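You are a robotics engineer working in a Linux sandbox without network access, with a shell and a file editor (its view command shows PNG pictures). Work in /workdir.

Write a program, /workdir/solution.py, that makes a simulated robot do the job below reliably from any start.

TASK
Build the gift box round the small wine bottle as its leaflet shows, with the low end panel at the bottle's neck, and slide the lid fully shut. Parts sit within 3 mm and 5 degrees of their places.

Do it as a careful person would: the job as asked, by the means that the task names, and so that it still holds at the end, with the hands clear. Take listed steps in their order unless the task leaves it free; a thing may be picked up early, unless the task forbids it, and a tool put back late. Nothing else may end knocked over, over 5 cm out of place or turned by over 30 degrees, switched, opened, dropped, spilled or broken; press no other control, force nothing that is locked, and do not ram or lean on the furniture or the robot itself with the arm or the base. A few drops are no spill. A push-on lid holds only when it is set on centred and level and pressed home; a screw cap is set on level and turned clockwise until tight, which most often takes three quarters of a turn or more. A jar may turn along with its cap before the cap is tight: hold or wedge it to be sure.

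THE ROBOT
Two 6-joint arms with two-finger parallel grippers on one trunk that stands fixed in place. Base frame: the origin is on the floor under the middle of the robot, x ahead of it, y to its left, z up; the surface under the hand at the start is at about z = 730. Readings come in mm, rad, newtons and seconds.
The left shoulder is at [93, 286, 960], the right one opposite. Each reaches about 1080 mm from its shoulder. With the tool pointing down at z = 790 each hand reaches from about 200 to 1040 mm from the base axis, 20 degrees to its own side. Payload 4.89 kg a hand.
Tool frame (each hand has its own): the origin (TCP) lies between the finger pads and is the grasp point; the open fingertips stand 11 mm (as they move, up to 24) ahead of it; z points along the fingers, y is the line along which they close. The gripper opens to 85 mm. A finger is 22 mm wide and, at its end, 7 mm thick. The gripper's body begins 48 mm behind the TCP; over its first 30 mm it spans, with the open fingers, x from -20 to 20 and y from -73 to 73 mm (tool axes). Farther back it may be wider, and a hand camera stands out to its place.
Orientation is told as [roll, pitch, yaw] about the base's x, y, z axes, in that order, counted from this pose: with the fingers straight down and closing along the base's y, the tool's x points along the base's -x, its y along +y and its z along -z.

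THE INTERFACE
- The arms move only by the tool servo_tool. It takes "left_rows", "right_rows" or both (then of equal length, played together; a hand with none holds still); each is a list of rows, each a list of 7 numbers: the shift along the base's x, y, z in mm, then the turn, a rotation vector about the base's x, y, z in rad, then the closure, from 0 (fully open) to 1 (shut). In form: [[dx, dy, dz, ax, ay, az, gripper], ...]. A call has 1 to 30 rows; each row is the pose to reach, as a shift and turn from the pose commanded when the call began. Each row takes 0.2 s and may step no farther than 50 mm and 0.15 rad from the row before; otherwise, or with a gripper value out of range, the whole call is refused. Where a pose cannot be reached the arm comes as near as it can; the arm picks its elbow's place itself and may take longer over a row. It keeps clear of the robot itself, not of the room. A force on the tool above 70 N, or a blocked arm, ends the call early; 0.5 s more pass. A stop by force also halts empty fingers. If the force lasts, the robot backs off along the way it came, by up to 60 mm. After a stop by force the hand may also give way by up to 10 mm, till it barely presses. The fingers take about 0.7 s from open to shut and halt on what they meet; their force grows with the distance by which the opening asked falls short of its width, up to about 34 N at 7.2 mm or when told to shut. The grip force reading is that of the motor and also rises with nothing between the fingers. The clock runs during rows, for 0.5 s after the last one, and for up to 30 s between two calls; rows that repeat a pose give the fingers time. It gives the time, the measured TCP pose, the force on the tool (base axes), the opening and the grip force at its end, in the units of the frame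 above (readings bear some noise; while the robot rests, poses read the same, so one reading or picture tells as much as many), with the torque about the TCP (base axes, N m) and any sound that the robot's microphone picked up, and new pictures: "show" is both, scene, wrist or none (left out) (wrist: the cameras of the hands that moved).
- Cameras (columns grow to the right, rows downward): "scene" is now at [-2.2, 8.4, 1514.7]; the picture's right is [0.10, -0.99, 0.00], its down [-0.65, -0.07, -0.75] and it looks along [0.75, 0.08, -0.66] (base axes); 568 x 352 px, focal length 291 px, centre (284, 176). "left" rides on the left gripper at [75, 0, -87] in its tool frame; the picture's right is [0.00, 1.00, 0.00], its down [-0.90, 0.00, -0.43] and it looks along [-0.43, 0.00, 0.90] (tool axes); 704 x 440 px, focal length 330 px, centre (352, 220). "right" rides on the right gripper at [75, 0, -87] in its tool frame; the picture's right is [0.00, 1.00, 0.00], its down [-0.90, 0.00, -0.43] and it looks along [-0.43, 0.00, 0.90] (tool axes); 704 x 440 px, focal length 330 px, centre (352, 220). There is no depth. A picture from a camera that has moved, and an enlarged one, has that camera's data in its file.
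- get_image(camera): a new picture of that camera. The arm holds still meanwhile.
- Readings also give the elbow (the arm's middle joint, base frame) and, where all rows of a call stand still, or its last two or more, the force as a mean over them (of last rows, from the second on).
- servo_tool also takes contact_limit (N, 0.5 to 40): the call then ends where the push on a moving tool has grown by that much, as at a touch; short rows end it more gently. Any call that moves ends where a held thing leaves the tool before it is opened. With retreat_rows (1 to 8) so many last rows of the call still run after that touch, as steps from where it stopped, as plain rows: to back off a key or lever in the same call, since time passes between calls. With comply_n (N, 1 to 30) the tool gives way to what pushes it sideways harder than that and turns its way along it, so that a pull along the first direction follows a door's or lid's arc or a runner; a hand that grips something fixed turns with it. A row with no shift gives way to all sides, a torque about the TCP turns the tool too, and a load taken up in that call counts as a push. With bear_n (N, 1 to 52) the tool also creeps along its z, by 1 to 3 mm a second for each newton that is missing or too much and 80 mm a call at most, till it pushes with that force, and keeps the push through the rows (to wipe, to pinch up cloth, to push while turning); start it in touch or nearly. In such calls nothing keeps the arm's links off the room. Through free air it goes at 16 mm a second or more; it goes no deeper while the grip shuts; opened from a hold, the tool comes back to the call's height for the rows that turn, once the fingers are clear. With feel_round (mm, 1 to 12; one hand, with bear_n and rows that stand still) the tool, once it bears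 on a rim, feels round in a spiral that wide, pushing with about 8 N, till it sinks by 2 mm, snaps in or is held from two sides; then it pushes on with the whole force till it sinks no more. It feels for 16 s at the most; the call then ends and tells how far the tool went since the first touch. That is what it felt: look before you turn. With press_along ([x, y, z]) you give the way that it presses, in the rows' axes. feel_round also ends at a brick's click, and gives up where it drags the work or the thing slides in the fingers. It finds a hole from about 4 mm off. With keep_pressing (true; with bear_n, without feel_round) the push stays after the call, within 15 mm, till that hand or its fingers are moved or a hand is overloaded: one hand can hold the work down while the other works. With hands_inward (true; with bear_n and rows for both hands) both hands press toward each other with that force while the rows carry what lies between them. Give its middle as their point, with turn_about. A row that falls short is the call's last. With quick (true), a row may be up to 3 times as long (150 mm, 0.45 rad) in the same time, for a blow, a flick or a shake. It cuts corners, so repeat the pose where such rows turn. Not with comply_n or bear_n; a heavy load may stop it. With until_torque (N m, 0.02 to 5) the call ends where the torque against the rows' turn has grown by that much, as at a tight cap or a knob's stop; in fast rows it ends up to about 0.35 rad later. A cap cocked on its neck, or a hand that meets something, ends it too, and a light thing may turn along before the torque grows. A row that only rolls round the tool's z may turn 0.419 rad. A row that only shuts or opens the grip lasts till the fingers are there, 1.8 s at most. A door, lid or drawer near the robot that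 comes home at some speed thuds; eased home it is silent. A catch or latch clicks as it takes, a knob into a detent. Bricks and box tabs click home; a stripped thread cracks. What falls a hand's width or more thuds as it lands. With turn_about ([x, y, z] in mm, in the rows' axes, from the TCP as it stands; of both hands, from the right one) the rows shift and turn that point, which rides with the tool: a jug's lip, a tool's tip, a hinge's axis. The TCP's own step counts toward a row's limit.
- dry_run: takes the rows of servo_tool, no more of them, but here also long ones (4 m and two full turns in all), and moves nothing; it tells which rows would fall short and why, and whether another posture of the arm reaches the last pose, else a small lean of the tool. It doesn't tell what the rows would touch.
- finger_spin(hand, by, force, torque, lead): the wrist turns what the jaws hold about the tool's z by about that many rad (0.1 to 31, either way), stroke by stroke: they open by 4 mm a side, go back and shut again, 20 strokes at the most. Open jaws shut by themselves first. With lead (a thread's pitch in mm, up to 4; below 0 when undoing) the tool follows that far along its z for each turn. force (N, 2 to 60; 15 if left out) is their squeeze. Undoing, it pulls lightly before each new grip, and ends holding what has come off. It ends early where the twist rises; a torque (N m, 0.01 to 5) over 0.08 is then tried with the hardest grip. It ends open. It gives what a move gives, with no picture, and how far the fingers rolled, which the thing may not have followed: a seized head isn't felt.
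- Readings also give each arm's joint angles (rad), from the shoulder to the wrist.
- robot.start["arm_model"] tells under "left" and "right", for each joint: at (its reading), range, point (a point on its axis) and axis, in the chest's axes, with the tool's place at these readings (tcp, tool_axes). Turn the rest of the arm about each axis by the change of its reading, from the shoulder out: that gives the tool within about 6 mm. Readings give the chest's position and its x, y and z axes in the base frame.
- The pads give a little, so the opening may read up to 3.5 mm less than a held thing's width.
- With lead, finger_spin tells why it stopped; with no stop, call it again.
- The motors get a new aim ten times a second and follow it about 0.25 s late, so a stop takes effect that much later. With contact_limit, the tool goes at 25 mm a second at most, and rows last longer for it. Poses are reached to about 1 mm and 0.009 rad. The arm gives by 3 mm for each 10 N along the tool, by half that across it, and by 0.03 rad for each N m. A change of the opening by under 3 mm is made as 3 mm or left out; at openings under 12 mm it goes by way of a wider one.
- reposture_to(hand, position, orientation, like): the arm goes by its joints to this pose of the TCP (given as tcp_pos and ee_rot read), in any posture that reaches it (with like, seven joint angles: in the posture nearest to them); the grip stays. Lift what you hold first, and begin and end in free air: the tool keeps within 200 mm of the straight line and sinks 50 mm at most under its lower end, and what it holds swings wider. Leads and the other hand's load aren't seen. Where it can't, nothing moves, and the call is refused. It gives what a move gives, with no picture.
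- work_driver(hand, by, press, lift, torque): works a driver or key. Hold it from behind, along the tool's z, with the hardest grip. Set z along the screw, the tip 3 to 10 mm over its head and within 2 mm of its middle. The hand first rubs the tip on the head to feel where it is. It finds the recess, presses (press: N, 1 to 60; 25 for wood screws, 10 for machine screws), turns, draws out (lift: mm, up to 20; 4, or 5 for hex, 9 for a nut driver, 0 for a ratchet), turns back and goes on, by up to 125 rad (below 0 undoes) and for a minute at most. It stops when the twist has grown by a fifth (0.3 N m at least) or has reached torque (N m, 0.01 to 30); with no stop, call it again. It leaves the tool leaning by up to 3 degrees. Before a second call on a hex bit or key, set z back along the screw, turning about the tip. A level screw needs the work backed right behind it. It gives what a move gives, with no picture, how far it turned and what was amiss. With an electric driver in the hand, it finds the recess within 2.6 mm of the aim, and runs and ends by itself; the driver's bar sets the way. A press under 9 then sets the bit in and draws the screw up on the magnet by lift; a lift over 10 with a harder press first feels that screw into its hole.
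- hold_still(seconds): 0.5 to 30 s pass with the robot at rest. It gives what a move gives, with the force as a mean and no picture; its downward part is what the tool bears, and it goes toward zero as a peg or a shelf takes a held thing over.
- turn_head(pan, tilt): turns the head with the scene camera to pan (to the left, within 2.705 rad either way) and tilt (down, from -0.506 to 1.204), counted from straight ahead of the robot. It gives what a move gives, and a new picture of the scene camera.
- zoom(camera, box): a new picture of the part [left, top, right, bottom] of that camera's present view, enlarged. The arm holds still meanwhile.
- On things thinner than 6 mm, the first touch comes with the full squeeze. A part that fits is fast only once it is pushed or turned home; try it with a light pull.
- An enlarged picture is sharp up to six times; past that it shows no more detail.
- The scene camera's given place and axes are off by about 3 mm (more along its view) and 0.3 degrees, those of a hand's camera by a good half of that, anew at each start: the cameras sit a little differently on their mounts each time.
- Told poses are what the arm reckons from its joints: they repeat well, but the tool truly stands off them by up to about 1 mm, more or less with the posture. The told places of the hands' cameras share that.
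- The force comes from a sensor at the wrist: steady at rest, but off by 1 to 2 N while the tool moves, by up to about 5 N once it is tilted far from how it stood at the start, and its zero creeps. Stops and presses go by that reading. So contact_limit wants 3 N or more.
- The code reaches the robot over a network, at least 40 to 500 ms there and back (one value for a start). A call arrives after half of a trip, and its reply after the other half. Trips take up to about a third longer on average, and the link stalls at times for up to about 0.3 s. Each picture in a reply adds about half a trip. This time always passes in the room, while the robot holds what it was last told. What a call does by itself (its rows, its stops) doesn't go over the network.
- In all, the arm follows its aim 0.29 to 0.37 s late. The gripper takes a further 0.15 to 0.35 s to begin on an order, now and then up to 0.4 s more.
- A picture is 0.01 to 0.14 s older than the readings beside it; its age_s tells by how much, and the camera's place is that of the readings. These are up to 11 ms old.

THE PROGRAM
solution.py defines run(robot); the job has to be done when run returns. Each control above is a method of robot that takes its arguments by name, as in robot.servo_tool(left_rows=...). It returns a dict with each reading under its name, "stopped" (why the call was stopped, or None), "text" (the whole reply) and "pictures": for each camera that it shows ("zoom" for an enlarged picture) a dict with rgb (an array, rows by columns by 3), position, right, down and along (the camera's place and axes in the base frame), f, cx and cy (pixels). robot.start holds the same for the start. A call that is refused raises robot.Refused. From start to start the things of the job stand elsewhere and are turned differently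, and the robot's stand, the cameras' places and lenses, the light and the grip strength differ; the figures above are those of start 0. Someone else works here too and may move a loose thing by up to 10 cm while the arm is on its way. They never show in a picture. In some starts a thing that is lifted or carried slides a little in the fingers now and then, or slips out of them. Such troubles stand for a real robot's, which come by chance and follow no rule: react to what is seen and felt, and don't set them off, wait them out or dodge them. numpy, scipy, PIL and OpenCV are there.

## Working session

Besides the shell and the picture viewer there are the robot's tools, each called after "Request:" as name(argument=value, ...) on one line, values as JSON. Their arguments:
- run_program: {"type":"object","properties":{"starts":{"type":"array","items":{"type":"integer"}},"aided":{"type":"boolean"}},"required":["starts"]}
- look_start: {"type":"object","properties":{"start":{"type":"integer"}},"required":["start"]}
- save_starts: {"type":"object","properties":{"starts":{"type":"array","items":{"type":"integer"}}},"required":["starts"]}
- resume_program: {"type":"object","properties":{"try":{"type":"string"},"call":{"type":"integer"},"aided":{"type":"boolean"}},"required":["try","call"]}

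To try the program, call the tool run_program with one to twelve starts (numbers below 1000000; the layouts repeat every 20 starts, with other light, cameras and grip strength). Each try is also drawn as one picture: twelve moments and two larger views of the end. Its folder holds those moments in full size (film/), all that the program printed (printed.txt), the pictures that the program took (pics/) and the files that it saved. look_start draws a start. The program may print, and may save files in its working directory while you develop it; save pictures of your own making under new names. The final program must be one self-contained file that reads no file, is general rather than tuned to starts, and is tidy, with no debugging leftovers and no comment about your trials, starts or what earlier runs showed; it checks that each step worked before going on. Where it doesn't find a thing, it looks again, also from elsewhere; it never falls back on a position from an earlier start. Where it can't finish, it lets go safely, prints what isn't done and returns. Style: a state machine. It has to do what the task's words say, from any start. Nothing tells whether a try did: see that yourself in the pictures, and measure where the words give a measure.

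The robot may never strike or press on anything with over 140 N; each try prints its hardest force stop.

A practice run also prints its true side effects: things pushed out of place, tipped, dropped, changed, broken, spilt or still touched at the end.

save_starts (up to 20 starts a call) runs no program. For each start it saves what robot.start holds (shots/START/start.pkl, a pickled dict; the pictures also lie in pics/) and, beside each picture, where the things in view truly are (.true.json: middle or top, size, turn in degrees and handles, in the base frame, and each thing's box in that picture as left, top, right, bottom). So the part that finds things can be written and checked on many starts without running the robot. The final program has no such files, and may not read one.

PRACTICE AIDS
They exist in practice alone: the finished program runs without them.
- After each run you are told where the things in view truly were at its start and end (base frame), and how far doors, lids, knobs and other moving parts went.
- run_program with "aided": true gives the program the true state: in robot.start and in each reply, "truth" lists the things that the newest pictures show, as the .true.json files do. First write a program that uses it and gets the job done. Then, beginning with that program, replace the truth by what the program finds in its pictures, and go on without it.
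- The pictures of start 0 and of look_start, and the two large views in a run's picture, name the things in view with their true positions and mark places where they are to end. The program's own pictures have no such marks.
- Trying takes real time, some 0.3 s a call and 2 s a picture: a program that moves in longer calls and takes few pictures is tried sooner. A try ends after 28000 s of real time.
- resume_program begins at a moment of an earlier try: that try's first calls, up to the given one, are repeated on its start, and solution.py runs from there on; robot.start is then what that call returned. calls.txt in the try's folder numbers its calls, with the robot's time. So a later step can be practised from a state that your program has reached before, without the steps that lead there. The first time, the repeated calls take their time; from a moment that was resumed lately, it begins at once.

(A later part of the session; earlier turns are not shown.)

View /tmp/a.png

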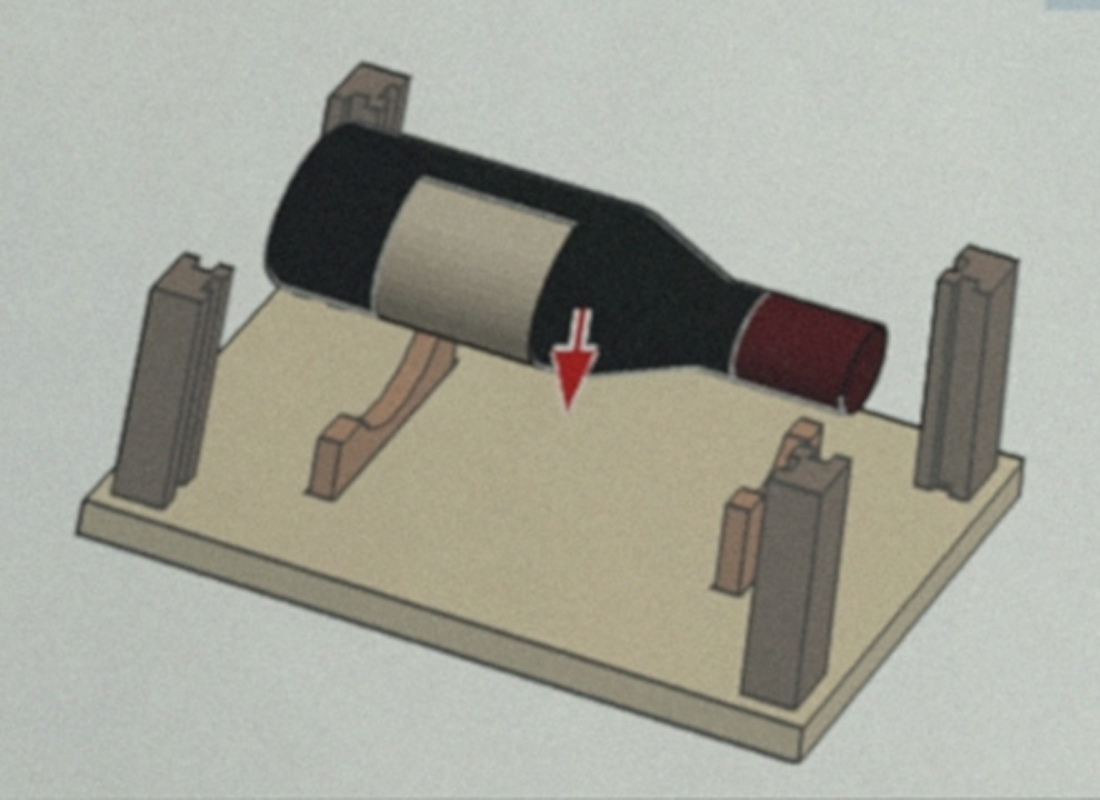

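```bash
cd /workdir; python3 - <<'E'
import numpy as np
from scipy.optimize import least_squares
pts=[((-67,123,0),(86,497)),((-67,123,-14),(77,533)),((-67,-123,0),(803,728)),((-67,-123,-14),(798,762)),((67,-123,0),(1024,459)),((67,-123,-14),(1019,494)),
((-61,117,76),(152,288)),((-61,117,0),(113,493)),((-61,99,0),(163,508)),((-61,-99,76),(768,476)),((-61,-117,76),(821,491)),((-61,-117,0),(798,708)),((-61,-99,0),(741,691)),
((61,-117,76),(1018,261)),((61,-99,76),(969,246)),((43,-117,0),(970,498)),((61,117,76),(362,62)),((61,99,76),(409,77)),((-43,117,76),(187,254))]
A=[]
for X,(u,v) in pts:
    X=np.r_[np.array(X)/100,1];u/=1000;v/=1000
    A+= [np.r_[X,0*X,-u*X],np.r_[0*X,X,-v*X]]
P=np.linalg.svd(np.array(A))[2][-1].reshape(3,4)
def pr(X): h=P@np.r_[np.array(X)/100,1];return h[:2]/h[2]*1000
print(np.abs([pr(X)-uv for X,uv in pts]).max())
r=least_squares(lambda q:pr((0,q[0],q[1]))-(866,369),[0,0]);print('cap',r.x)
z=r.x[1]
for y in (92,95,98,101):
    c=np.array([pr((25.5*np.cos(a),y,z+25.5*np.sin(a))) for a in np.linspace(0,6.28,100)]);print(y,c[:,0].min())
for n,uv in dict(arrow=(568,411)).items(): print(least_squares(lambda q:pr((0,q[0],q[1]))-uv,[0,0]).x)
for uv in ((308,493),(331,499)): print('foot',least_squares(lambda q:pr((q[0],q[1],0))-uv,[0,0]).x)
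for uv in ((715,588),(742,595)): print('neck',least_squares(lambda q:pr((q[0],q[1],0))-uv,[0,0]).x)
E
```

```text
3.312186702941517
cap [-98.27890124  72.30121453]
92 281.0619948518871
95 272.6532188369958
98 264.24890669440884
101 255.8490548705411
[-0.82895282 24.62425252]
foot [-37.34153522  63.47438706]
foot [-36.85160796  55.77423023]
neck [-24.33617507 -68.87383282]
neck [-23.75857857 -77.72228098]
```

```bash
mkdir -p /workdir/dev/src; cd /workdir/dev/src; cat > a_geometry.py <<'E'
"""Builds the wine gift box round its bottle, in the order of the leaflet, and slides the lid shut.

Every thing has a model made of boxes and edges. The edges are fitted to the pictures to tell
where it is; the boxes tell what hides it and what a hand would run into. Lengths are in mm,
angles in degrees unless they are named as rad, poses are 4 x 4 matrices in the base frame.
"""
import itertools
from dataclasses import dataclass

import cv2
import numpy as np
from scipy.spatial.transform import Rotation

X, Y, Z = np.eye(3)


# ---------------------------------------------------------------------------- poses and boxes

def frame(at=(0, 0, 0), turn=(0, 0, 0)):
    """The pose at a point, turned by a rotation vector in degrees."""
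    pose = np.eye(4)
    pose[:3, :3] = Rotation.from_rotvec(np.radians(turn)).as_matrix()
    pose[:3, 3] = at
    return pose


def level(x, y, z, yaw=0.0):
    return frame((x, y, z), yaw * Z)


def from_axes(x, y, z, at):
    return np.vstack([np.column_stack([x, y, z, at]), [0, 0, 0, 1]])


def inverse(pose):
    return np.linalg.inv(pose)


def shifted(pose, by):
    return frame(by) @ pose


def placed(pose, points):
    return np.asarray(points, float) @ pose[:3, :3].T + pose[:3, 3]


def unit(vectors):
    vectors = np.asarray(vectors, float)
    return vectors / np.maximum(np.linalg.norm(vectors, axis=-1, keepdims=True), 1e-9)


def turn_between(start, end):
    """The rotation vector, in degrees and base axes, that turns one pose into the other."""
    return np.degrees(Rotation.from_matrix(end[:3, :3] @ start[:3, :3].T).as_rotvec())


def apart(start, end):
    """Distance and angle between two poses."""
    return np.linalg.norm(end[:3, 3] - start[:3, 3]), np.linalg.norm(turn_between(start, end))


def angle_between(a, b):
    return np.degrees(np.arccos(np.clip(unit(a) @ unit(b), -1, 1)))


def heading(direction):
    return np.degrees(np.arctan2(direction[1], direction[0]))


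def blend(start, end, share, extra_turns=0):
    """A pose on the way between two others; the turn about the vertical may go the long way."""
    whole = Rotation.from_matrix(end[:3, :3] @ start[:3, :3].T)
    quat = whole.as_quat(canonical=True)
    twist = np.degrees(2 * np.arctan2(quat[2], quat[3]))
    swing = turn_between(start, frame(turn=-twist * Z) @ end)
    pose = frame(turn=share * (twist + 360 * extra_turns) * Z) @ frame(turn=share * swing) @ start
    pose[:3, 3] = start[:3, 3] + share * (end[:3, 3] - start[:3, 3])
    return pose


def boxes(*spans):
    """Boxes from (x0, x1, y0, y1, z0, z1). Each is five rows: its axes, middle and half size."""
    spans = np.reshape(spans, (-1, 3, 2)).astype(float)
    axes = np.tile(np.eye(3), (len(spans), 1, 1))
    half = np.abs(spans[..., 1] - spans[..., 0]) / 2
    return np.concatenate([axes, spans.mean(2)[:, None], half[:, None]], 1)


def beam(start, end, across, width, depth):
    """A box from one point to another, `width` wide along the direction `across`."""
    start, end = np.asarray(start, float), np.asarray(end, float)
    along = unit(end - start)
    third = unit(np.cross(along, across))
    half = np.array([np.linalg.norm(end - start), width, depth]) / 2
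    return np.array([[along, np.cross(third, along), third, (start + end) / 2, half]])


def placed_boxes(pose, group):
    moved = group.copy()
    moved[:, :4] = group[:, :4] @ pose[:3, :3].T
    moved[:, 3] += pose[:3, 3]
    return moved


def corners(group):
    signs = np.array(list(itertools.product((-1, 1), repeat=3)))
    return group[:, None, 3] + (signs * group[:, None, 4]) @ group[:, :3]


def clearance(first, second):
    """The least gap between two groups of boxes, by separating axes; at most 60."""
    span = [np.einsum('nij,ni->nj', np.abs(g[:, :3]), g[:, 4]) for g in (first, second)]
    rough = np.abs(first[:, None, 3] - second[None, :, 3]) - span[0][:, None] - span[1][None]
    near = np.nonzero(rough.max(2) < 60)
    if not len(near[0]):
        return 60.0
    a, b = first[near[0]], second[near[1]]
    crossed = np.cross(a[:, :3, None], b[:, None, :3]).reshape(-1, 9, 3)
    axes = np.concatenate([a[:, :3], b[:, :3], unit(crossed)], 1)
    gaps = np.abs(np.einsum('nkj,nj->nk', axes, b[:, 3] - a[:, 3]))
    for g in (a, b):
        gaps -= np.einsum('nki,ni->nk', np.abs(axes @ g[:, :3].transpose(0, 2, 1)), g[:, 4])
    gaps[:, 6:][np.linalg.norm(crossed, axis=2) < 1e-3] = -np.inf
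    return min(60.0, gaps.max(1).min())


def hidden(eye, points, group):
    """Which points have one of the boxes between them and the eye."""
    origin = np.einsum('mij,mj->mi', group[:, :3], eye - group[:, 3])
    rays = np.einsum('mij,nj->nmi', group[:, :3], points - eye)
    rays[np.abs(rays) < 1e-9] = 1e-9
    half = group[:, 4] - 0.4
    low, high = (-half - origin) / rays, (half - origin) / rays
    enters, leaves = np.minimum(low, high).max(2), np.maximum(low, high).min(2)
    return ((enters < leaves) & (enters > 0) & (enters < 0.998)).any(1)


E
cat > b_models.py <<'E'
# ---------------------------------------------------------------------------- models of the things

def edge(start, end, normal_a, normal_b, step):
    """Marks along an edge. Each is four rows: point, direction, the normals of its two faces."""
    length = np.linalg.norm(end - start)
    count = max(1, int(length / step))
    points = start + np.outer((np.arange(count) + 0.5) / count, end - start)
    return np.array([[point, (end - start) / length, normal_a, normal_b] for point in points])


def prism(outline, low, high, axes=(X, Y, Z), step=2.0):
    """Marks on the outer edges of a counter-clockwise outline drawn out along the third axis."""
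    ring = np.array(outline, float) @ np.array(axes[:2])
    up = axes[2]
    sides = unit(np.roll(ring, -1, 0) - ring)
    normal = np.cross(axes[0], axes[1])
    outward = np.cross(sides, normal)
    marks = []
    for k, (point, following) in enumerate(zip(ring, np.roll(ring, -1, 0))):
        marks.append(edge(point + low * up, following + low * up, outward[k], -up, step))
        marks.append(edge(point + high * up, following + high * up, outward[k], up, step))
        if np.cross(sides[k - 1], sides[k]) @ normal > 0.6:
            marks.append(edge(point + low * up, point + high * up, outward[k - 1], outward[k], step))
    return np.concatenate(marks)


def block(x0, x1, y0, y1, z0, z1, step=2.0):
    return prism([(x0, y0), (x1, y0), (x1, y1), (x0, y1)], z0, z1, step=step)


class Shape:
    """A solid: `solids` are its boxes, `marks` its edges, `colour` names its material."""

    def __init__(self, spans, marks=None, colour=None, step=2.0):
        self.solids = boxes(*spans)
        self.marks = np.concatenate(marks or [block(*span, step) for span in spans])
        self.colour = colour
        points = corners(self.solids).reshape(-1, 3)
        self.low, self.high = points.min(0), points.max(0)
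        self.middle = (self.low + self.high) / 2

    def marks_for(self, eye):
        """Points and directions of the edges that are turned to an eye, given in its own frame."""
        sight = unit(eye - self.marks[:, 0])
        facing = np.einsum('nkj,nj->nk', self.marks[:, 2:], sight)
        outline = (facing.max(1) > 0.02) & (facing.min(1) <= 0.02)
        return self.marks[outline | (facing.min(1) > 0.15), :2]


class BottleShape(Shape):
    """A solid of revolution about z, whose outline depends on where it is seen from."""
    PROFILE = np.array([(0, 24.5), (3, 26), (112, 26), (124, 23.5), (146, 13), (156, 12), (196, 12)])
    CAPSULE = 162

    def __init__(self):
        spans = [(-a, a, -b, b, 0, 118) for a, b in ((26, 8), (8, 26), (22, 16), (16, 22))]
        spans += [(-17, 17, -17, 17, 118, 138), (-11, 11, -11, 11, 138, 196)]
        rims = []
        for radius, z, end in ((24.5, 0, -Z), (12, 196, Z)):
            for angle in np.arange(0, 2 * np.pi, 2 / radius):
                out = np.cos(angle) * X + np.sin(angle) * Y
                rims.append([[radius * out + z * Z, np.cross(Z, out), out, end]])
        super().__init__(spans, rims, 'capsule')

    def marks_for(self, eye):
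        z = np.arange(5.0, 195, 2.5)
        radius = np.interp(z, *self.PROFILE.T)
        slope = (np.interp(z + 1, *self.PROFILE.T) - np.interp(z - 1, *self.PROFILE.T)) / 2
        cosine = (radius + slope * (eye[2] - z)) / np.hypot(eye[0], eye[1])
        z, radius, slope, cosine = (v[np.abs(cosine) < 0.95] for v in (z, radius, slope, cosine))
        marks = [super().marks_for(eye)]
        for side in (-1, 1):
            angle = np.arctan2(eye[1], eye[0]) + side * np.arccos(cosine)
            out = np.outer(np.cos(angle), X) + np.outer(np.sin(angle), Y)
            marks.append(np.stack([radius[:, None] * out + np.outer(z, Z),
                                   unit(slope[:, None] * out + Z)], 1))
        return np.concatenate(marks)


def cradle_shape(half, height, radius):
    """A plate whose notch is an arc round the bottle's axis, which lies 40 above its foot."""
    limit = np.arccos((40 - height) / radius)
    arc = [(radius * np.sin(a), 40 - radius * np.cos(a)) for a in np.linspace(limit, -limit, 8)]
    outline = [(-half, 0), (half, 0), (half, height), *arc, (-half, height)]
    spans = [(-half, half, -4, 4, 0, 40 - radius)]
    spans += [(s * arc[0][0], s * half, -4, 4, 0, height) for s in (-1, 1)]
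    spans += [(s * arc[2][0], s * half, -4, 4, 0, arc[2][1]) for s in (-1, 1)]
    return Shape(spans, [prism(outline, -4, 4, (X, Z, Y), 1.5)], 'cherry')


def post_shape():
    """Grooves run down the +x and +y faces; z = 0 is the shoulder above the tenon."""
    outline = [(-9, -9), (9, -9), (9, -3.3), (4.7, -3.3), (4.7, 3.3), (9, 3.3), (9, 9),
               (3.3, 9), (3.3, 4.7), (-3.3, 4.7), (-3.3, 9), (-9, 9)]
    tenon = (-6, 6, -6, 6, -7.5, 0)
    spans = [(-9, 4.7, -9, 4.7, 0, 76), (0, 9, -9, -3.3, 0, 76), (-9, -3.3, 0, 9, 0, 76),
             (3.3, 9, 3.3, 9, 0, 76), tenon]
    return Shape(spans, [prism(outline, 0, 76, step=2.0), block(*tenon)], 'walnut')


def lid_shape():
    plate, handle = (-111, 111, -42.5, 42.5, 0, 6), (94.5, 110.5, -26, 26, 6, 22)
    marks = [block(*plate, step=3.0), block(*handle)]
    return Shape([plate, handle], marks, 'pine')


# Plates have x along their length, y across their faces and z = 0 at their lower edge.
POST = post_shape()
FOOT_CRADLE = cradle_shape(35, 27, 26.5)
NECK_CRADLE = cradle_shape(22, 37, 12.7)
BOTTLE = BottleShape()
SIDE_PANEL = Shape([(-103, 103, -3, 3, 0, 76), (-98.6, 98.6, 3, 13, 71, 76),
                    (-98.6, 98.6, 3, 13, 58.7, 64.7)], colour='pine')
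TALL_PANEL = Shape([(-47, 47, -3, 3, 0, 76), (-42.5, 42.5, -4, 4, 71, 76)],
                   [block(-47, 47, -3, 3, 0, 76)], 'pine')
LOW_PANEL = Shape([(-47, 47, -3, 3, 0, 64)], colour='pine')
LID = lid_shape()

# The box floor has z = 0 at its top and the bottle's foot towards +y.
FLOOR = Shape([(-67, 67, -123, 123, -14, 0)], colour='pine')

# The kit board has its origin on its top, under the floor's place.
BOARD_HEIGHT = 12
BOARD = Shape([(-170, 140, -440, 440, -BOARD_HEIGHT, 0)], step=6.0)
RACKS = Shape([(-145, -115, -394, -186, 0, 14), (-135, -85, 180, 420, 0, 13), (-85, 75, 180, 420, 0, 25)], step=4.0)
SURROUNDINGS = boxes((-900, 900, -1200, 1200, -60, -BOARD_HEIGHT))


class Body:
    """A shape at the pose where it is believed to be."""

    def __init__(self, shape, pose):
        self.shape, self.pose = shape, pose

    @property
    def solids(self):
        return placed_boxes(self.pose, self.shape.solids)

    @property
    def middle(self):
        return placed(self.pose, self.shape.middle)


E
cat > c_vision.py <<'E'
# ---------------------------------------------------------------------------- fitting models to pictures

EDGE_CONTRAST = 0.025


class View:
    """A picture with its camera's pose, and the boxes of the robot that stood in it."""

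    def __init__(self, picture, mount, robot_solids):
        self.told = from_axes(*(picture[key] for key in ('right', 'down', 'along', 'position')))
        self.told[:3, :3] = Rotation.from_matrix(self.told[:3, :3]).as_matrix()
        self.pose = self.told @ mount
        self.image = cv2.GaussianBlur(picture['rgb'].astype(np.float32), (0, 0), 0.8)
        self.size = np.array(self.image.shape[1::-1])
        self.focal = picture['f']
        self.centre = np.array([picture['cx'], picture['cy']]) - 0.5
        self.robot_solids = robot_solids

    @property
    def eye(self):
        return self.pose[:3, 3]

    def project(self, points):
        local = (points - self.eye) @ self.pose[:3, :3]
        return self.centre + self.focal * local[..., :2] / np.maximum(local[..., 2:], 1e-3)

    def on_plane(self, pixels, z):
        """Where the rays through these pixels meet the level plane at z."""
        flat = (np.asarray(pixels, float) - self.centre) / self.focal
        rays = flat @ self.pose[:3, :2].T + self.pose[:3, 2]
        return self.eye + rays * ((z - self.eye[2]) / np.minimum(rays[..., 2:], -1e-3))

    def shows(self, points, solids):
        """Which points lie in the picture and are hidden neither by the boxes nor by the robot."""
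        pixels = self.project(points)
        seen = ((pixels > 4) & (pixels < self.size - 5)).all(-1)
        seen[seen] = ~hidden(self.eye, points[seen], np.concatenate([solids, self.robot_solids]))
        return seen

    def sample(self, pixels):
        pixels = pixels.astype(np.float32)
        return cv2.remap(self.image, pixels[..., 0], pixels[..., 1], cv2.INTER_LINEAR,
                         borderMode=cv2.BORDER_REPLICATE)


class Trace:
    """The edges of one body as they should appear in one view, and what the picture has there."""

    def __init__(self, view, body, solids):
        self.view, self.body = view, body
        marks = body.shape.marks_for(placed(inverse(body.pose), view.eye))
        points = placed(body.pose, marks[:, 0])
        ahead = view.project(points + 0.5 * marks[:, 1] @ body.pose[:3, :3].T)
        pixels = view.project(points)
        keep = view.shows(points, solids)
        depth = np.linalg.norm(points - view.eye, axis=1)
        keep &= np.linalg.norm(ahead - pixels, axis=1) > 0.1 * view.focal / depth
        self.points, self.pixels = marks[keep, 0], pixels[keep]
        self.along = unit(ahead - pixels)[keep]
        self.across = self.along[:, ::-1] * (-1, 1)
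        self.found = self.strength = None

    def __len__(self):
        return len(self.points)

    def contrast(self, reach):
        """Relative change of colour per pixel across each mark, from -reach to reach."""
        steps = np.arange(-reach - 1, reach + 2)
        line = self.pixels[:, None] + steps[:, None] * self.across[:, None]
        colours = sum(self.view.sample(line + k * self.along[:, None]) for k in (-1.5, 0, 1.5)) / 3
        change = np.linalg.norm(colours[:, 2:] - colours[:, :-2], axis=2) / 2
        return change / (np.linalg.norm(colours[:, 1:-1], axis=2) + 60)

    def match(self, reach):
        """Finds for each mark the most telling edge within reach."""
        contrast = self.contrast(reach + 1)
        before, here, after = contrast[:, :-2], contrast[:, 1:-1], contrast[:, 2:]
        steps = np.arange(-reach, reach + 1)
        peaks = (here >= before) & (here > after) & (here > EDGE_CONTRAST)
        merit = peaks * np.minimum(here, 0.15) * np.exp(-(steps / (reach + 0.5)) ** 2)
        best = (np.arange(len(self)), merit.argmax(1))
        bend = np.minimum(before[best] - 2 * here[best] + after[best], -1e-9)
        offset = steps[best[1]] + np.clip((before[best] - after[best]) / (2 * bend), -1, 1)
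        self.found = self.pixels + offset[:, None] * self.across
        self.strength = peaks[best] * np.minimum(here[best] / 0.08, 1)

    def misses(self):
        pixels = self.view.project(placed(self.body.pose, self.points))
        return np.einsum('nj,nj->n', self.found - pixels, self.across)

    def slopes(self, freedom):
        """Pixels across each edge for each of the six motions of a freedom."""
        points = placed(self.body.pose, self.points)
        axes = self.view.pose[:3, :3]
        local = (points - self.view.eye) @ axes
        depth_part = -np.einsum('nj,nj->n', self.across, local[:, :2] / local[:, 2:])
        pull = self.view.focal / local[:, 2:] * np.column_stack([self.across, depth_part]) @ axes.T
        result = np.zeros((len(self), 6))
        for mover, sign in ((self.body, 1), (self.view, -1)):
            if mover in freedom.pivots:
                pivot = freedom.pivots[mover] @ freedom.motion
                result[:, :3] += sign * pull @ pivot[:3, :3]
                result[:, 3:] += sign * np.radians(np.cross(points - pivot[:3, 3], pull) @ pivot[:3, :3])
        return result


class Freedom:
    """Lets bodies or cameras shift and turn together, each way by about its spread.

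    The six motions are counted in the pivot's axes; without a pivot, in each mover's own.
    """

    def __init__(self, movers, spread, pivot=None):
        self.pivots = {mover: mover.pose if pivot is None else pivot for mover in movers}
        self.starts = {mover: mover.pose for mover in movers}
        self.spread = np.maximum(spread, 1e-3)
        self.value, self.expected = np.zeros(6), np.zeros(6)

    @property
    def motion(self):
        return frame(self.value[:3], self.value[3:])

    def add(self, change):
        self.value = self.value + change
        for mover, pivot in self.pivots.items():
            mover.pose = pivot @ self.motion @ inverse(pivot) @ self.starts[mover]


def traces_of(views, bodies, scenery):
    solids = np.concatenate([body.solids for body in dict.fromkeys([*bodies, *scenery])])
    traces = [Trace(view, body, solids) for view in views for body in bodies]
    return [trace for trace in traces if len(trace)]


def grid(*ranges):
    """All combinations of the six motions; each is 0 or (from, to, step)."""
    axes = [np.arange(r[0], r[1] + r[2] / 2, r[2]) if r else [0.0] for r in ranges]
    return np.array(list(itertools.product(*axes)))


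def scores(traces, freedom, changes, slack):
    """How well the edges would lie on contrast after each change, give or take `slack` mm."""
    total = np.zeros(len(changes))
    for trace in traces:
        moves = changes @ trace.slopes(freedom).T
        reach = int(min(np.abs(moves).max(), 90)) + 2
        merit = np.clip((trace.contrast(reach) - EDGE_CONTRAST / 2) / 0.06, 0, 1)
        blur = max(0.7, slack * trace.view.focal / np.linalg.norm(trace.body.middle - trace.view.eye))
        merit = cv2.GaussianBlur(merit, (int(6 * blur) | 1, 1), blur)
        index = np.clip(np.rint(moves).astype(int) + reach, 0, 2 * reach)
        total += merit[np.arange(len(trace)), index].sum(1)
    return total


def search(views, bodies, scenery, freedom, changes, slack=0.7):
    """Moves a freedom to the best of many trial changes, as a start for `fit`."""
    total = scores(traces_of(views, bodies, scenery), freedom, changes, slack)
    freedom.add(changes[total.argmax()])


def fit(views, bodies, scenery, freedoms, reaches=(6, 4, 2, 2)):
    """Moves the freedoms till the bodies' edges lie on those of the pictures."""
    weight = np.concatenate([1 / freedom.spread ** 2 for freedom in freedoms])
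    for reach in reaches:
        traces = traces_of(views, bodies, scenery)
        for trace in traces:
            trace.match(reach)
        for _ in range(3):
            normal = np.diag(weight)
            pull = -weight * np.concatenate([freedom.value for freedom in freedoms])
            for trace in traces:
                misses = trace.misses()
                trust = trace.strength / (1 + (misses / (0.3 * reach)) ** 2)
                slopes = np.hstack([trace.slopes(freedom) for freedom in freedoms])
                normal = normal + (slopes.T * trust) @ slopes
                pull = pull + slopes.T @ (trust * misses)
            for freedom, change in zip(freedoms, np.linalg.solve(normal, pull).reshape(-1, 6)):
                freedom.add(change)


def support(views, bodies, scenery, within=1.3):
    """The share of the bodies' visible edges that the pictures confirm."""
    traces = traces_of(views, bodies, scenery)
    confirmed = 0
    for trace in traces:
        trace.match(2)
        confirmed += np.sum((trace.strength > 0) & (np.abs(trace.misses()) < within))
    return confirmed / max(20, sum(map(len, traces)))


E
cat > d_arm.py <<'E'
# ---------------------------------------------------------------------------- the arms

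FULL_OPENING = 85.0
TOOL_DOWN = np.diag([-1.0, 1.0, -1.0, 1.0])
HAND_EYE = np.array([75.0, 0.0, -87.0])


def fingertip(opening):
    """How far ahead of the TCP the fingertips stand; they swing on links of 57 mm."""
    return 24 - 57.15 + np.sqrt(57.15 ** 2 - (opening / 2 - 6.2) ** 2)


def finger_solids(opening):
    tip, inner = fingertip(opening), opening / 2
    spans = []
    for s in (-1, 1):
        spans += [(-11, 11, s * inner, s * (inner + 7), tip - 38, tip),
                  (-7.5, 7.5, s * (inner + 7), s * (inner + 14), tip - 42, tip - 7)]
    return boxes(*spans)


def palm_solids(opening):
    """Finger links, gripper body, camera and the box opposite the camera, in the tool frame."""
    tip, inner = fingertip(opening), opening / 2
    group = [boxes((-20, 20, -73, 73, -80, -48), (-38, 38, -38, 38, -200, -76),
                   (62, 100, -16, 16, -122, -81), (-57, -30, -25, 25, -130, -78))]
    for s in (-1, 1):
        group.append(beam((0, s * (inner + 14), tip - 38), (0, s * 66, -56), X, 28, 16))
        group.append(beam((0, s * (inner + 8), tip - 42), (0, s * 14, -72), X, 39, 12))
    return np.concatenate(group)


@dataclass
class Posture:
    spare_reach: float
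    spin: float
    links: np.ndarray


class Arm:
    """One arm: its kinematics, its latest readings and the rows that move it."""

    def __init__(self, robot, name):
        self.robot, self.name = robot, name
        self.side = 1 if name == 'left' else -1
        model = robot.start['arm_model'][name]
        points, axes = np.array(model['point']), np.array(model['axis'])
        self.base = points[0] + robot.start['chest position']
        self.upper = np.linalg.norm(np.cross(points[3] - points[1], axes[1]))
        self.fore = np.linalg.norm(np.cross(points[4] - points[3], axes[1]))
        self.offset = (points[5] - points[0]) @ axes[1]
        self.wrist = abs((points[6] - points[5]) @ axes[5])
        self.hand = abs((np.array(model['tcp']) - points[5]) @ axes[6])
        self.spin_limit = np.degrees(model['range'][6][1]) - 5
        self.read(robot.start)
        self.asked = FULL_OPENING if self.opening > 80 else 0.0

    def read(self, reply):
        turn = Rotation.from_euler('xyz', reply[self.name + '_ee_rot']).as_rotvec(degrees=True)
        self.pose = frame(reply[self.name + '_tcp_pos'], turn) @ TOOL_DOWN
        self.opening = float(np.clip(reply[self.name + '_opening'], 0, FULL_OPENING))
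        self.force = np.array(reply[self.name + '_ft_force'])

    def posture(self, pose):
        """The elbow-up posture for a tool pose; None if it is out of reach or near a lock."""
        tool = pose[:3, 2]
        centre = pose[:3, 3] - self.hand * tool
        out = (centre - self.base)[:2]
        if np.linalg.norm(out) < 300:
            return None
        bearing = np.arctan2(out[1], out[0]) - np.arcsin(self.offset / np.linalg.norm(out))
        ahead = np.cos(bearing) * X + np.sin(bearing) * Y
        aside = np.cross(Z, ahead)
        link = np.cross(tool, aside)
        if np.linalg.norm(link) < 0.35:
            return None
        link = unit(link)
        knuckle = centre - self.wrist * link
        root = knuckle - self.offset * aside
        reach = np.linalg.norm(root - self.base)
        spare = self.upper + self.fore - reach
        spin = np.degrees(np.arctan2(np.cross(link, pose[:3, 0]) @ tool, -link @ pose[:3, 0]))
        if spare < 6 or abs(spin) > self.spin_limit:
            return None
        line = (root - self.base) / reach
        foot = (reach ** 2 + self.upper ** 2 - self.fore ** 2) / (2 * reach)
        elbow = self.base + foot * line + np.sqrt(self.upper ** 2 - foot ** 2) * np.cross(line, aside)
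        inward = np.sign(self.offset) * aside
        links = np.concatenate([
            beam(centre - 60 * tool, centre + 60 * tool, link, 84, 84),
            beam(knuckle - 60 * link, centre, aside, 84, 84),
            beam(root - 60 * inward, knuckle, link, 84, 84),
            beam(elbow, root, aside, 90, 90),
            beam(self.base + 138 * inward, elbow + 138 * inward, aside, 130, 130)])
        return Posture(spare, spin, links)

    def solids(self):
        """The boxes of the arm and hand as they stand."""
        hand = np.concatenate([finger_solids(self.opening), palm_solids(self.opening)])
        posture = self.posture(self.pose)
        return np.concatenate([placed_boxes(self.pose, hand)] + ([posture.links] if posture else []))

    def send(self, rows, **options):
        closure = 1 - self.asked / FULL_OPENING
        rows = [[*map(float, row), float(closure)] for row in rows]
        reply = self.robot.servo_tool(**{self.name + '_rows': rows}, show='none', **options)
        self.read(reply)
        return reply['stopped']

    def follow(self, poses, **options):
        """Runs through poses, one for each row; tells why it stopped, if it did."""
        for first in range(0, len(poses), 28):
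            chunk = poses[first:first + 28]
            rows = [np.r_[pose[:3, 3] - self.pose[:3, 3], np.radians(turn_between(self.pose, pose))]
                    for pose in chunk]
            stopped = self.send(rows + rows[-1:], **options)
            if stopped:
                return stopped
        return None

    def line(self, goal, step=30.0, **options):
        """Moves straight to a pose, by at most `step` in a row."""
        distance, angle = apart(self.pose, goal)
        count = int(max(distance / step, angle / min(7.0, step))) + 1
        return self.follow([blend(self.pose, goal, k / count) for k in range(1, count + 1)], **options)

    def set_opening(self, opening):
        self.asked = float(np.clip(opening, 0, FULL_OPENING))
        return self.send([np.zeros(6)] * 3)


E
cd /workdir; cat > dev/build.sh <<'E'
#!/bin/bash
cat /workdir/dev/src/[a-z]_*.py > /workdir/dev/core.py
E
chmod +x dev/build.sh; dev/build.sh
cat > solution.py <<'E'
import sys,pickle; sys.path.insert(0,'/workdir/dev')
from core import *
def run(robot):
    T={t['name']:t for t in robot.start['truth']}
    O=np.array(T['small sliding lid']['centre'])+[20,286,0];O[2]=756
    arms={n:Arm(robot,n) for n in ('left','right')};data=[]
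    def snap(n,tag):
        r=robot.get_image(camera=n);data.append((n,tag,r['pictures'][n],arms[n].pose if n in arms else None,{k:v for k,v in r.items() if k not in('pictures',)}))
    def away(a): a.line(level(O[0]-220,O[1]+a.side*480,1050)@TOOL_DOWN,45)
    def view(a,P,yaw,lean,d,tag):
        R=frame(turn=yaw*Z)@frame(turn=-lean*Y)@TOOL_DOWN
        t=HAND_EYE+d*np.array([-np.sin(.3),0,np.cos(.3)])
        G=shifted(R,P-R[:3,:3]@t);p=a.posture(G)
        if p is None: print('unreach',tag);return
        a.line(G,45);e=apart(a.pose,G);a.line(G);print(tag,np.round(e,2),np.round(apart(a.pose,G),2),round(p.spare_reach),round(p.spin));snap(a.name,tag)
    for a in arms.values(): away(a)
    snap('scene','scene')
    for a in arms.values():
        for yaw,lean,d in ((0,0,230),(80,0,230),(0,25,200),(-80,0,230),(0,-15,200),(40,0,180),(-40,20,260)): view(a,O,yaw,lean,d,'floor')
        if a.name=='left':
            for yaw,lean,d in ((0,0,270),(-90,20,270),(0,30,260)): view(a,O+[-40,300,20],yaw,lean,d,'rack')
        else:
            for yaw,lean,d in ((0,0,270),(90,10,290),(0,30,280)): view(a,O+[-70,-290,20],yaw,lean,d,'posts')
            b=np.array(T['small wine bottle']['centre']);view(a,b,0,-10 if b[2]<800 else 40,240,'bottle')
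        away(a)
    pickle.dump((O,data),open('data.pkl','wb'))
E
```

```text
(no output)
```

Request:
run_program(starts=[2,15], aided=true)

```text
start 2: the program ran to its end; ended at 120 s after 68 calls; force stops 0; side effects: none; picture: runs/011_start2/film.png
truly, at the start (base frame, mm): grooved walnut corner post middle [555.0, -145.0, 790.0], turned 0.0 degrees; grooved walnut corner post middle [555.0, -195.0, 790.0], turned -90.0 degrees; grooved walnut corner post middle [555.0, -245.0, 790.0], turned -90.0 degrees; grooved walnut corner post middle [555.0, -295.0, 790.0], turned -180.0 degrees; railed side panel middle [686.0, 370.0, 785.0], turned -90.0 degrees; railed side panel middle [741.0, 370.0, 785.0], turned -90.0 degrees; tall end panel middle [625.0, 306.0, 785.0], turned -90.0 degrees; low end panel middle [625.0, 434.0, 779.0], turned -90.0 degrees; bottle neck cradle middle [570.0, 306.0, 766.0], turned -90.0 degrees; bottle foot cradle middle [538.0, 462.0, 756.0], turned -80.0 degrees; small wine bottle middle [711.0, -505.0, 756.0], turned -177.0 degrees; small sliding lid middle [665.0, -216.0, 769.0], turned -90.0 degrees; mortised gift box floor middle [685.0, 70.0, 749.0], turned -90.0 degrees; teal kit board middle [670.0, 70.0, 748.0], turned -90.0 degrees; gift box leaflet middle [939.0, 295.0, 863.0], turned -90.0 degrees; ice pail leaflet middle [939.0, -155.0, 863.0], turned -90.0 degrees
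truly, at the end (base frame, mm): grooved walnut corner post middle [555.0, -145.0, 790.0], turned 0.0 degrees; grooved walnut corner post middle [555.0, -195.0, 790.0], turned -90.0 degrees; grooved walnut corner post middle [555.0, -245.0, 790.0], turned -90.0 degrees; grooved walnut corner post middle [555.0, -295.0, 790.0], turned -180.0 degrees; railed side panel middle [686.0, 370.0, 785.0], turned -90.0 degrees; railed side panel middle [741.0, 370.0, 785.0], turned -90.0 degrees; tall end panel middle [625.0, 306.0, 785.0], turned -90.0 degrees; low end panel middle [625.0, 434.0, 779.0], turned -90.0 degrees; bottle neck cradle middle [570.0, 306.0, 766.0], turned -90.0 degrees; bottle foot cradle middle [538.0, 462.0, 756.0], turned -80.0 degrees; small wine bottle middle [711.0, -505.0, 756.0], turned -177.0 degrees; small sliding lid middle [665.0, -216.0, 769.0], turned -90.0 degrees
floor [0.55 0.16] [0.89 0.  ] 184 18
floor [0.58 0.24] [0.28 0.32] 192 98
floor [0.71 0.22] [0.55 0.4 ] 313 21
floor [0.72 0.42] [0.35 0.25] 185 -61
floor [0.34 0.19] [0.81 0.32] 99 16
floor [0.5  0.36] [0.77 0.25] 193 57
floor [0.53 0.49] [0.53 0.28] 327 -25
rack [0.78 0.26] [0.81 0.26] 297 -8
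rack [0.94 0.34] [0.36 0.24] 292 -114
rack [0.26 0.27] [1.05 0.49] 520 -11
floor [0.65 0.2 ] [0.94 0.4 ] 108 -28
floor [0.52 0.35] [0.81 0.22] 108 51
floor [0.24 0.21] [0.18 0.3 ] 222 -31
floor [0.21 0.21] [0.21 0.17] 116 -108
floor [0.61 0.26] [0.61 0.32] 31 -24
floor [0.26 0.27] [0.27 0.19] 101 11
floor [1.03 0.42] [0.78 0.31] 130 -78
posts [0.38 0.31] [0.49 0.31] 294 -7
posts [0.91 0.22] [0.62 0.22] 306 92
posts [0.49 0.41] [0.36 0.35] 508 -9
bottle [1.09 0.38] [0.5  0.45] 172 17

start 15: the program ran to its end; ended at 107 s after 68 calls; force stops 0; side effects: none; picture: runs/011_start15/film.png
truly, at the start (base frame, mm): grooved walnut corner post middle [555.0, -245.0, 790.0], turned 0.0 degrees; grooved walnut corner post middle [555.0, -295.0, 790.0], turned -90.0 degrees; grooved walnut corner post middle [555.0, -345.0, 790.0], turned -90.0 degrees; grooved walnut corner post middle [555.0, -395.0, 790.0], turned -180.0 degrees; railed side panel middle [686.0, 270.0, 785.0], turned -90.0 degrees; railed side panel middle [741.0, 270.0, 785.0], turned -90.0 degrees; tall end panel middle [625.0, 206.0, 785.0], turned -90.0 degrees; low end panel middle [625.0, 334.0, 779.0], turned -90.0 degrees; bottle neck cradle middle [570.0, 206.0, 766.0], turned -90.0 degrees; bottle foot cradle middle [793.0, 262.0, 756.0], turned -73.0 degrees; small wine bottle middle [754.0, -378.0, 840.0], turned 95.0 degrees; small sliding lid middle [665.0, -316.0, 769.0], turned -90.0 degrees; teal kit board middle [670.0, -30.0, 748.0], turned -90.0 degrees; mortised gift box floor middle [685.0, -30.0, 749.0], turned -90.0 degrees; gift box leaflet middle [939.0, 195.0, 863.0], turned -90.0 degrees
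truly, at the end (base frame, mm): grooved walnut corner post middle [555.0, -245.0, 790.0], turned 0.0 degrees; grooved walnut corner post middle [555.0, -295.0, 790.0], turned -90.0 degrees; grooved walnut corner post middle [555.0, -345.0, 790.0], turned -90.0 degrees; grooved walnut corner post middle [555.0, -395.0, 790.0], turned -180.0 degrees; railed side panel middle [686.0, 270.0, 785.0], turned -90.0 degrees; railed side panel middle [741.0, 270.0, 785.0], turned -90.0 degrees; tall end panel middle [625.0, 206.0, 785.0], turned -90.0 degrees; low end panel middle [625.0, 334.0, 779.0], turned -90.0 degrees; bottle neck cradle middle [570.0, 206.0, 766.0], turned -90.0 degrees; small wine bottle middle [754.0, -378.0, 840.0], turned 95.0 degrees; small sliding lid middle [665.0, -316.0, 769.0], turned -90.0 degrees
floor [0.94 0.16] [1.33 0.  ] 131 26
floor [0.4  0.13] [0.4  0.19] 140 105
floor [0.61 0.35] [0.65 0.42] 250 28
floor [0.55 0.47] [0.7  0.27] 132 -54
floor [0.33 0.17] [0.51 0.15] 52 22
floor [0.71 0.47] [0.57 0.25] 142 64
floor [0.23 0.3 ] [0.83 0.3 ] 276 -16
rack [0.24 0.35] [0.59 0.35] 282 2
rack [0.77 0.37] [0.59 0.33] 302 -104
rack [1.14 0.51] [1.2  0.43] 495 2
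floor [0.7 0.2] [0.7  0.16] 164 -21
floor [0.51 0.65] [0.51 0.26] 165 58
floor [0.68 0.52] [0.85 0.22] 289 -24
floor [0.78 0.22] [0.72 0.39] 172 -101
floor [0.54 0.25] [0.67 0.35] 82 -18
floor [1.06 0.56] [0.61 0.35] 159 18
floor [0.57 0.17] [0.62 0.44] 201 -71
posts [0.43 0.66] [0.38 0.26] 318 4
posts [0.82 0.31] [0.78 0.38] 315 103
posts [0.66 0.2 ] [0.47 0.2 ] 546 5
bottle [0.54 0.25] [0.47 0.25] 445 9
```

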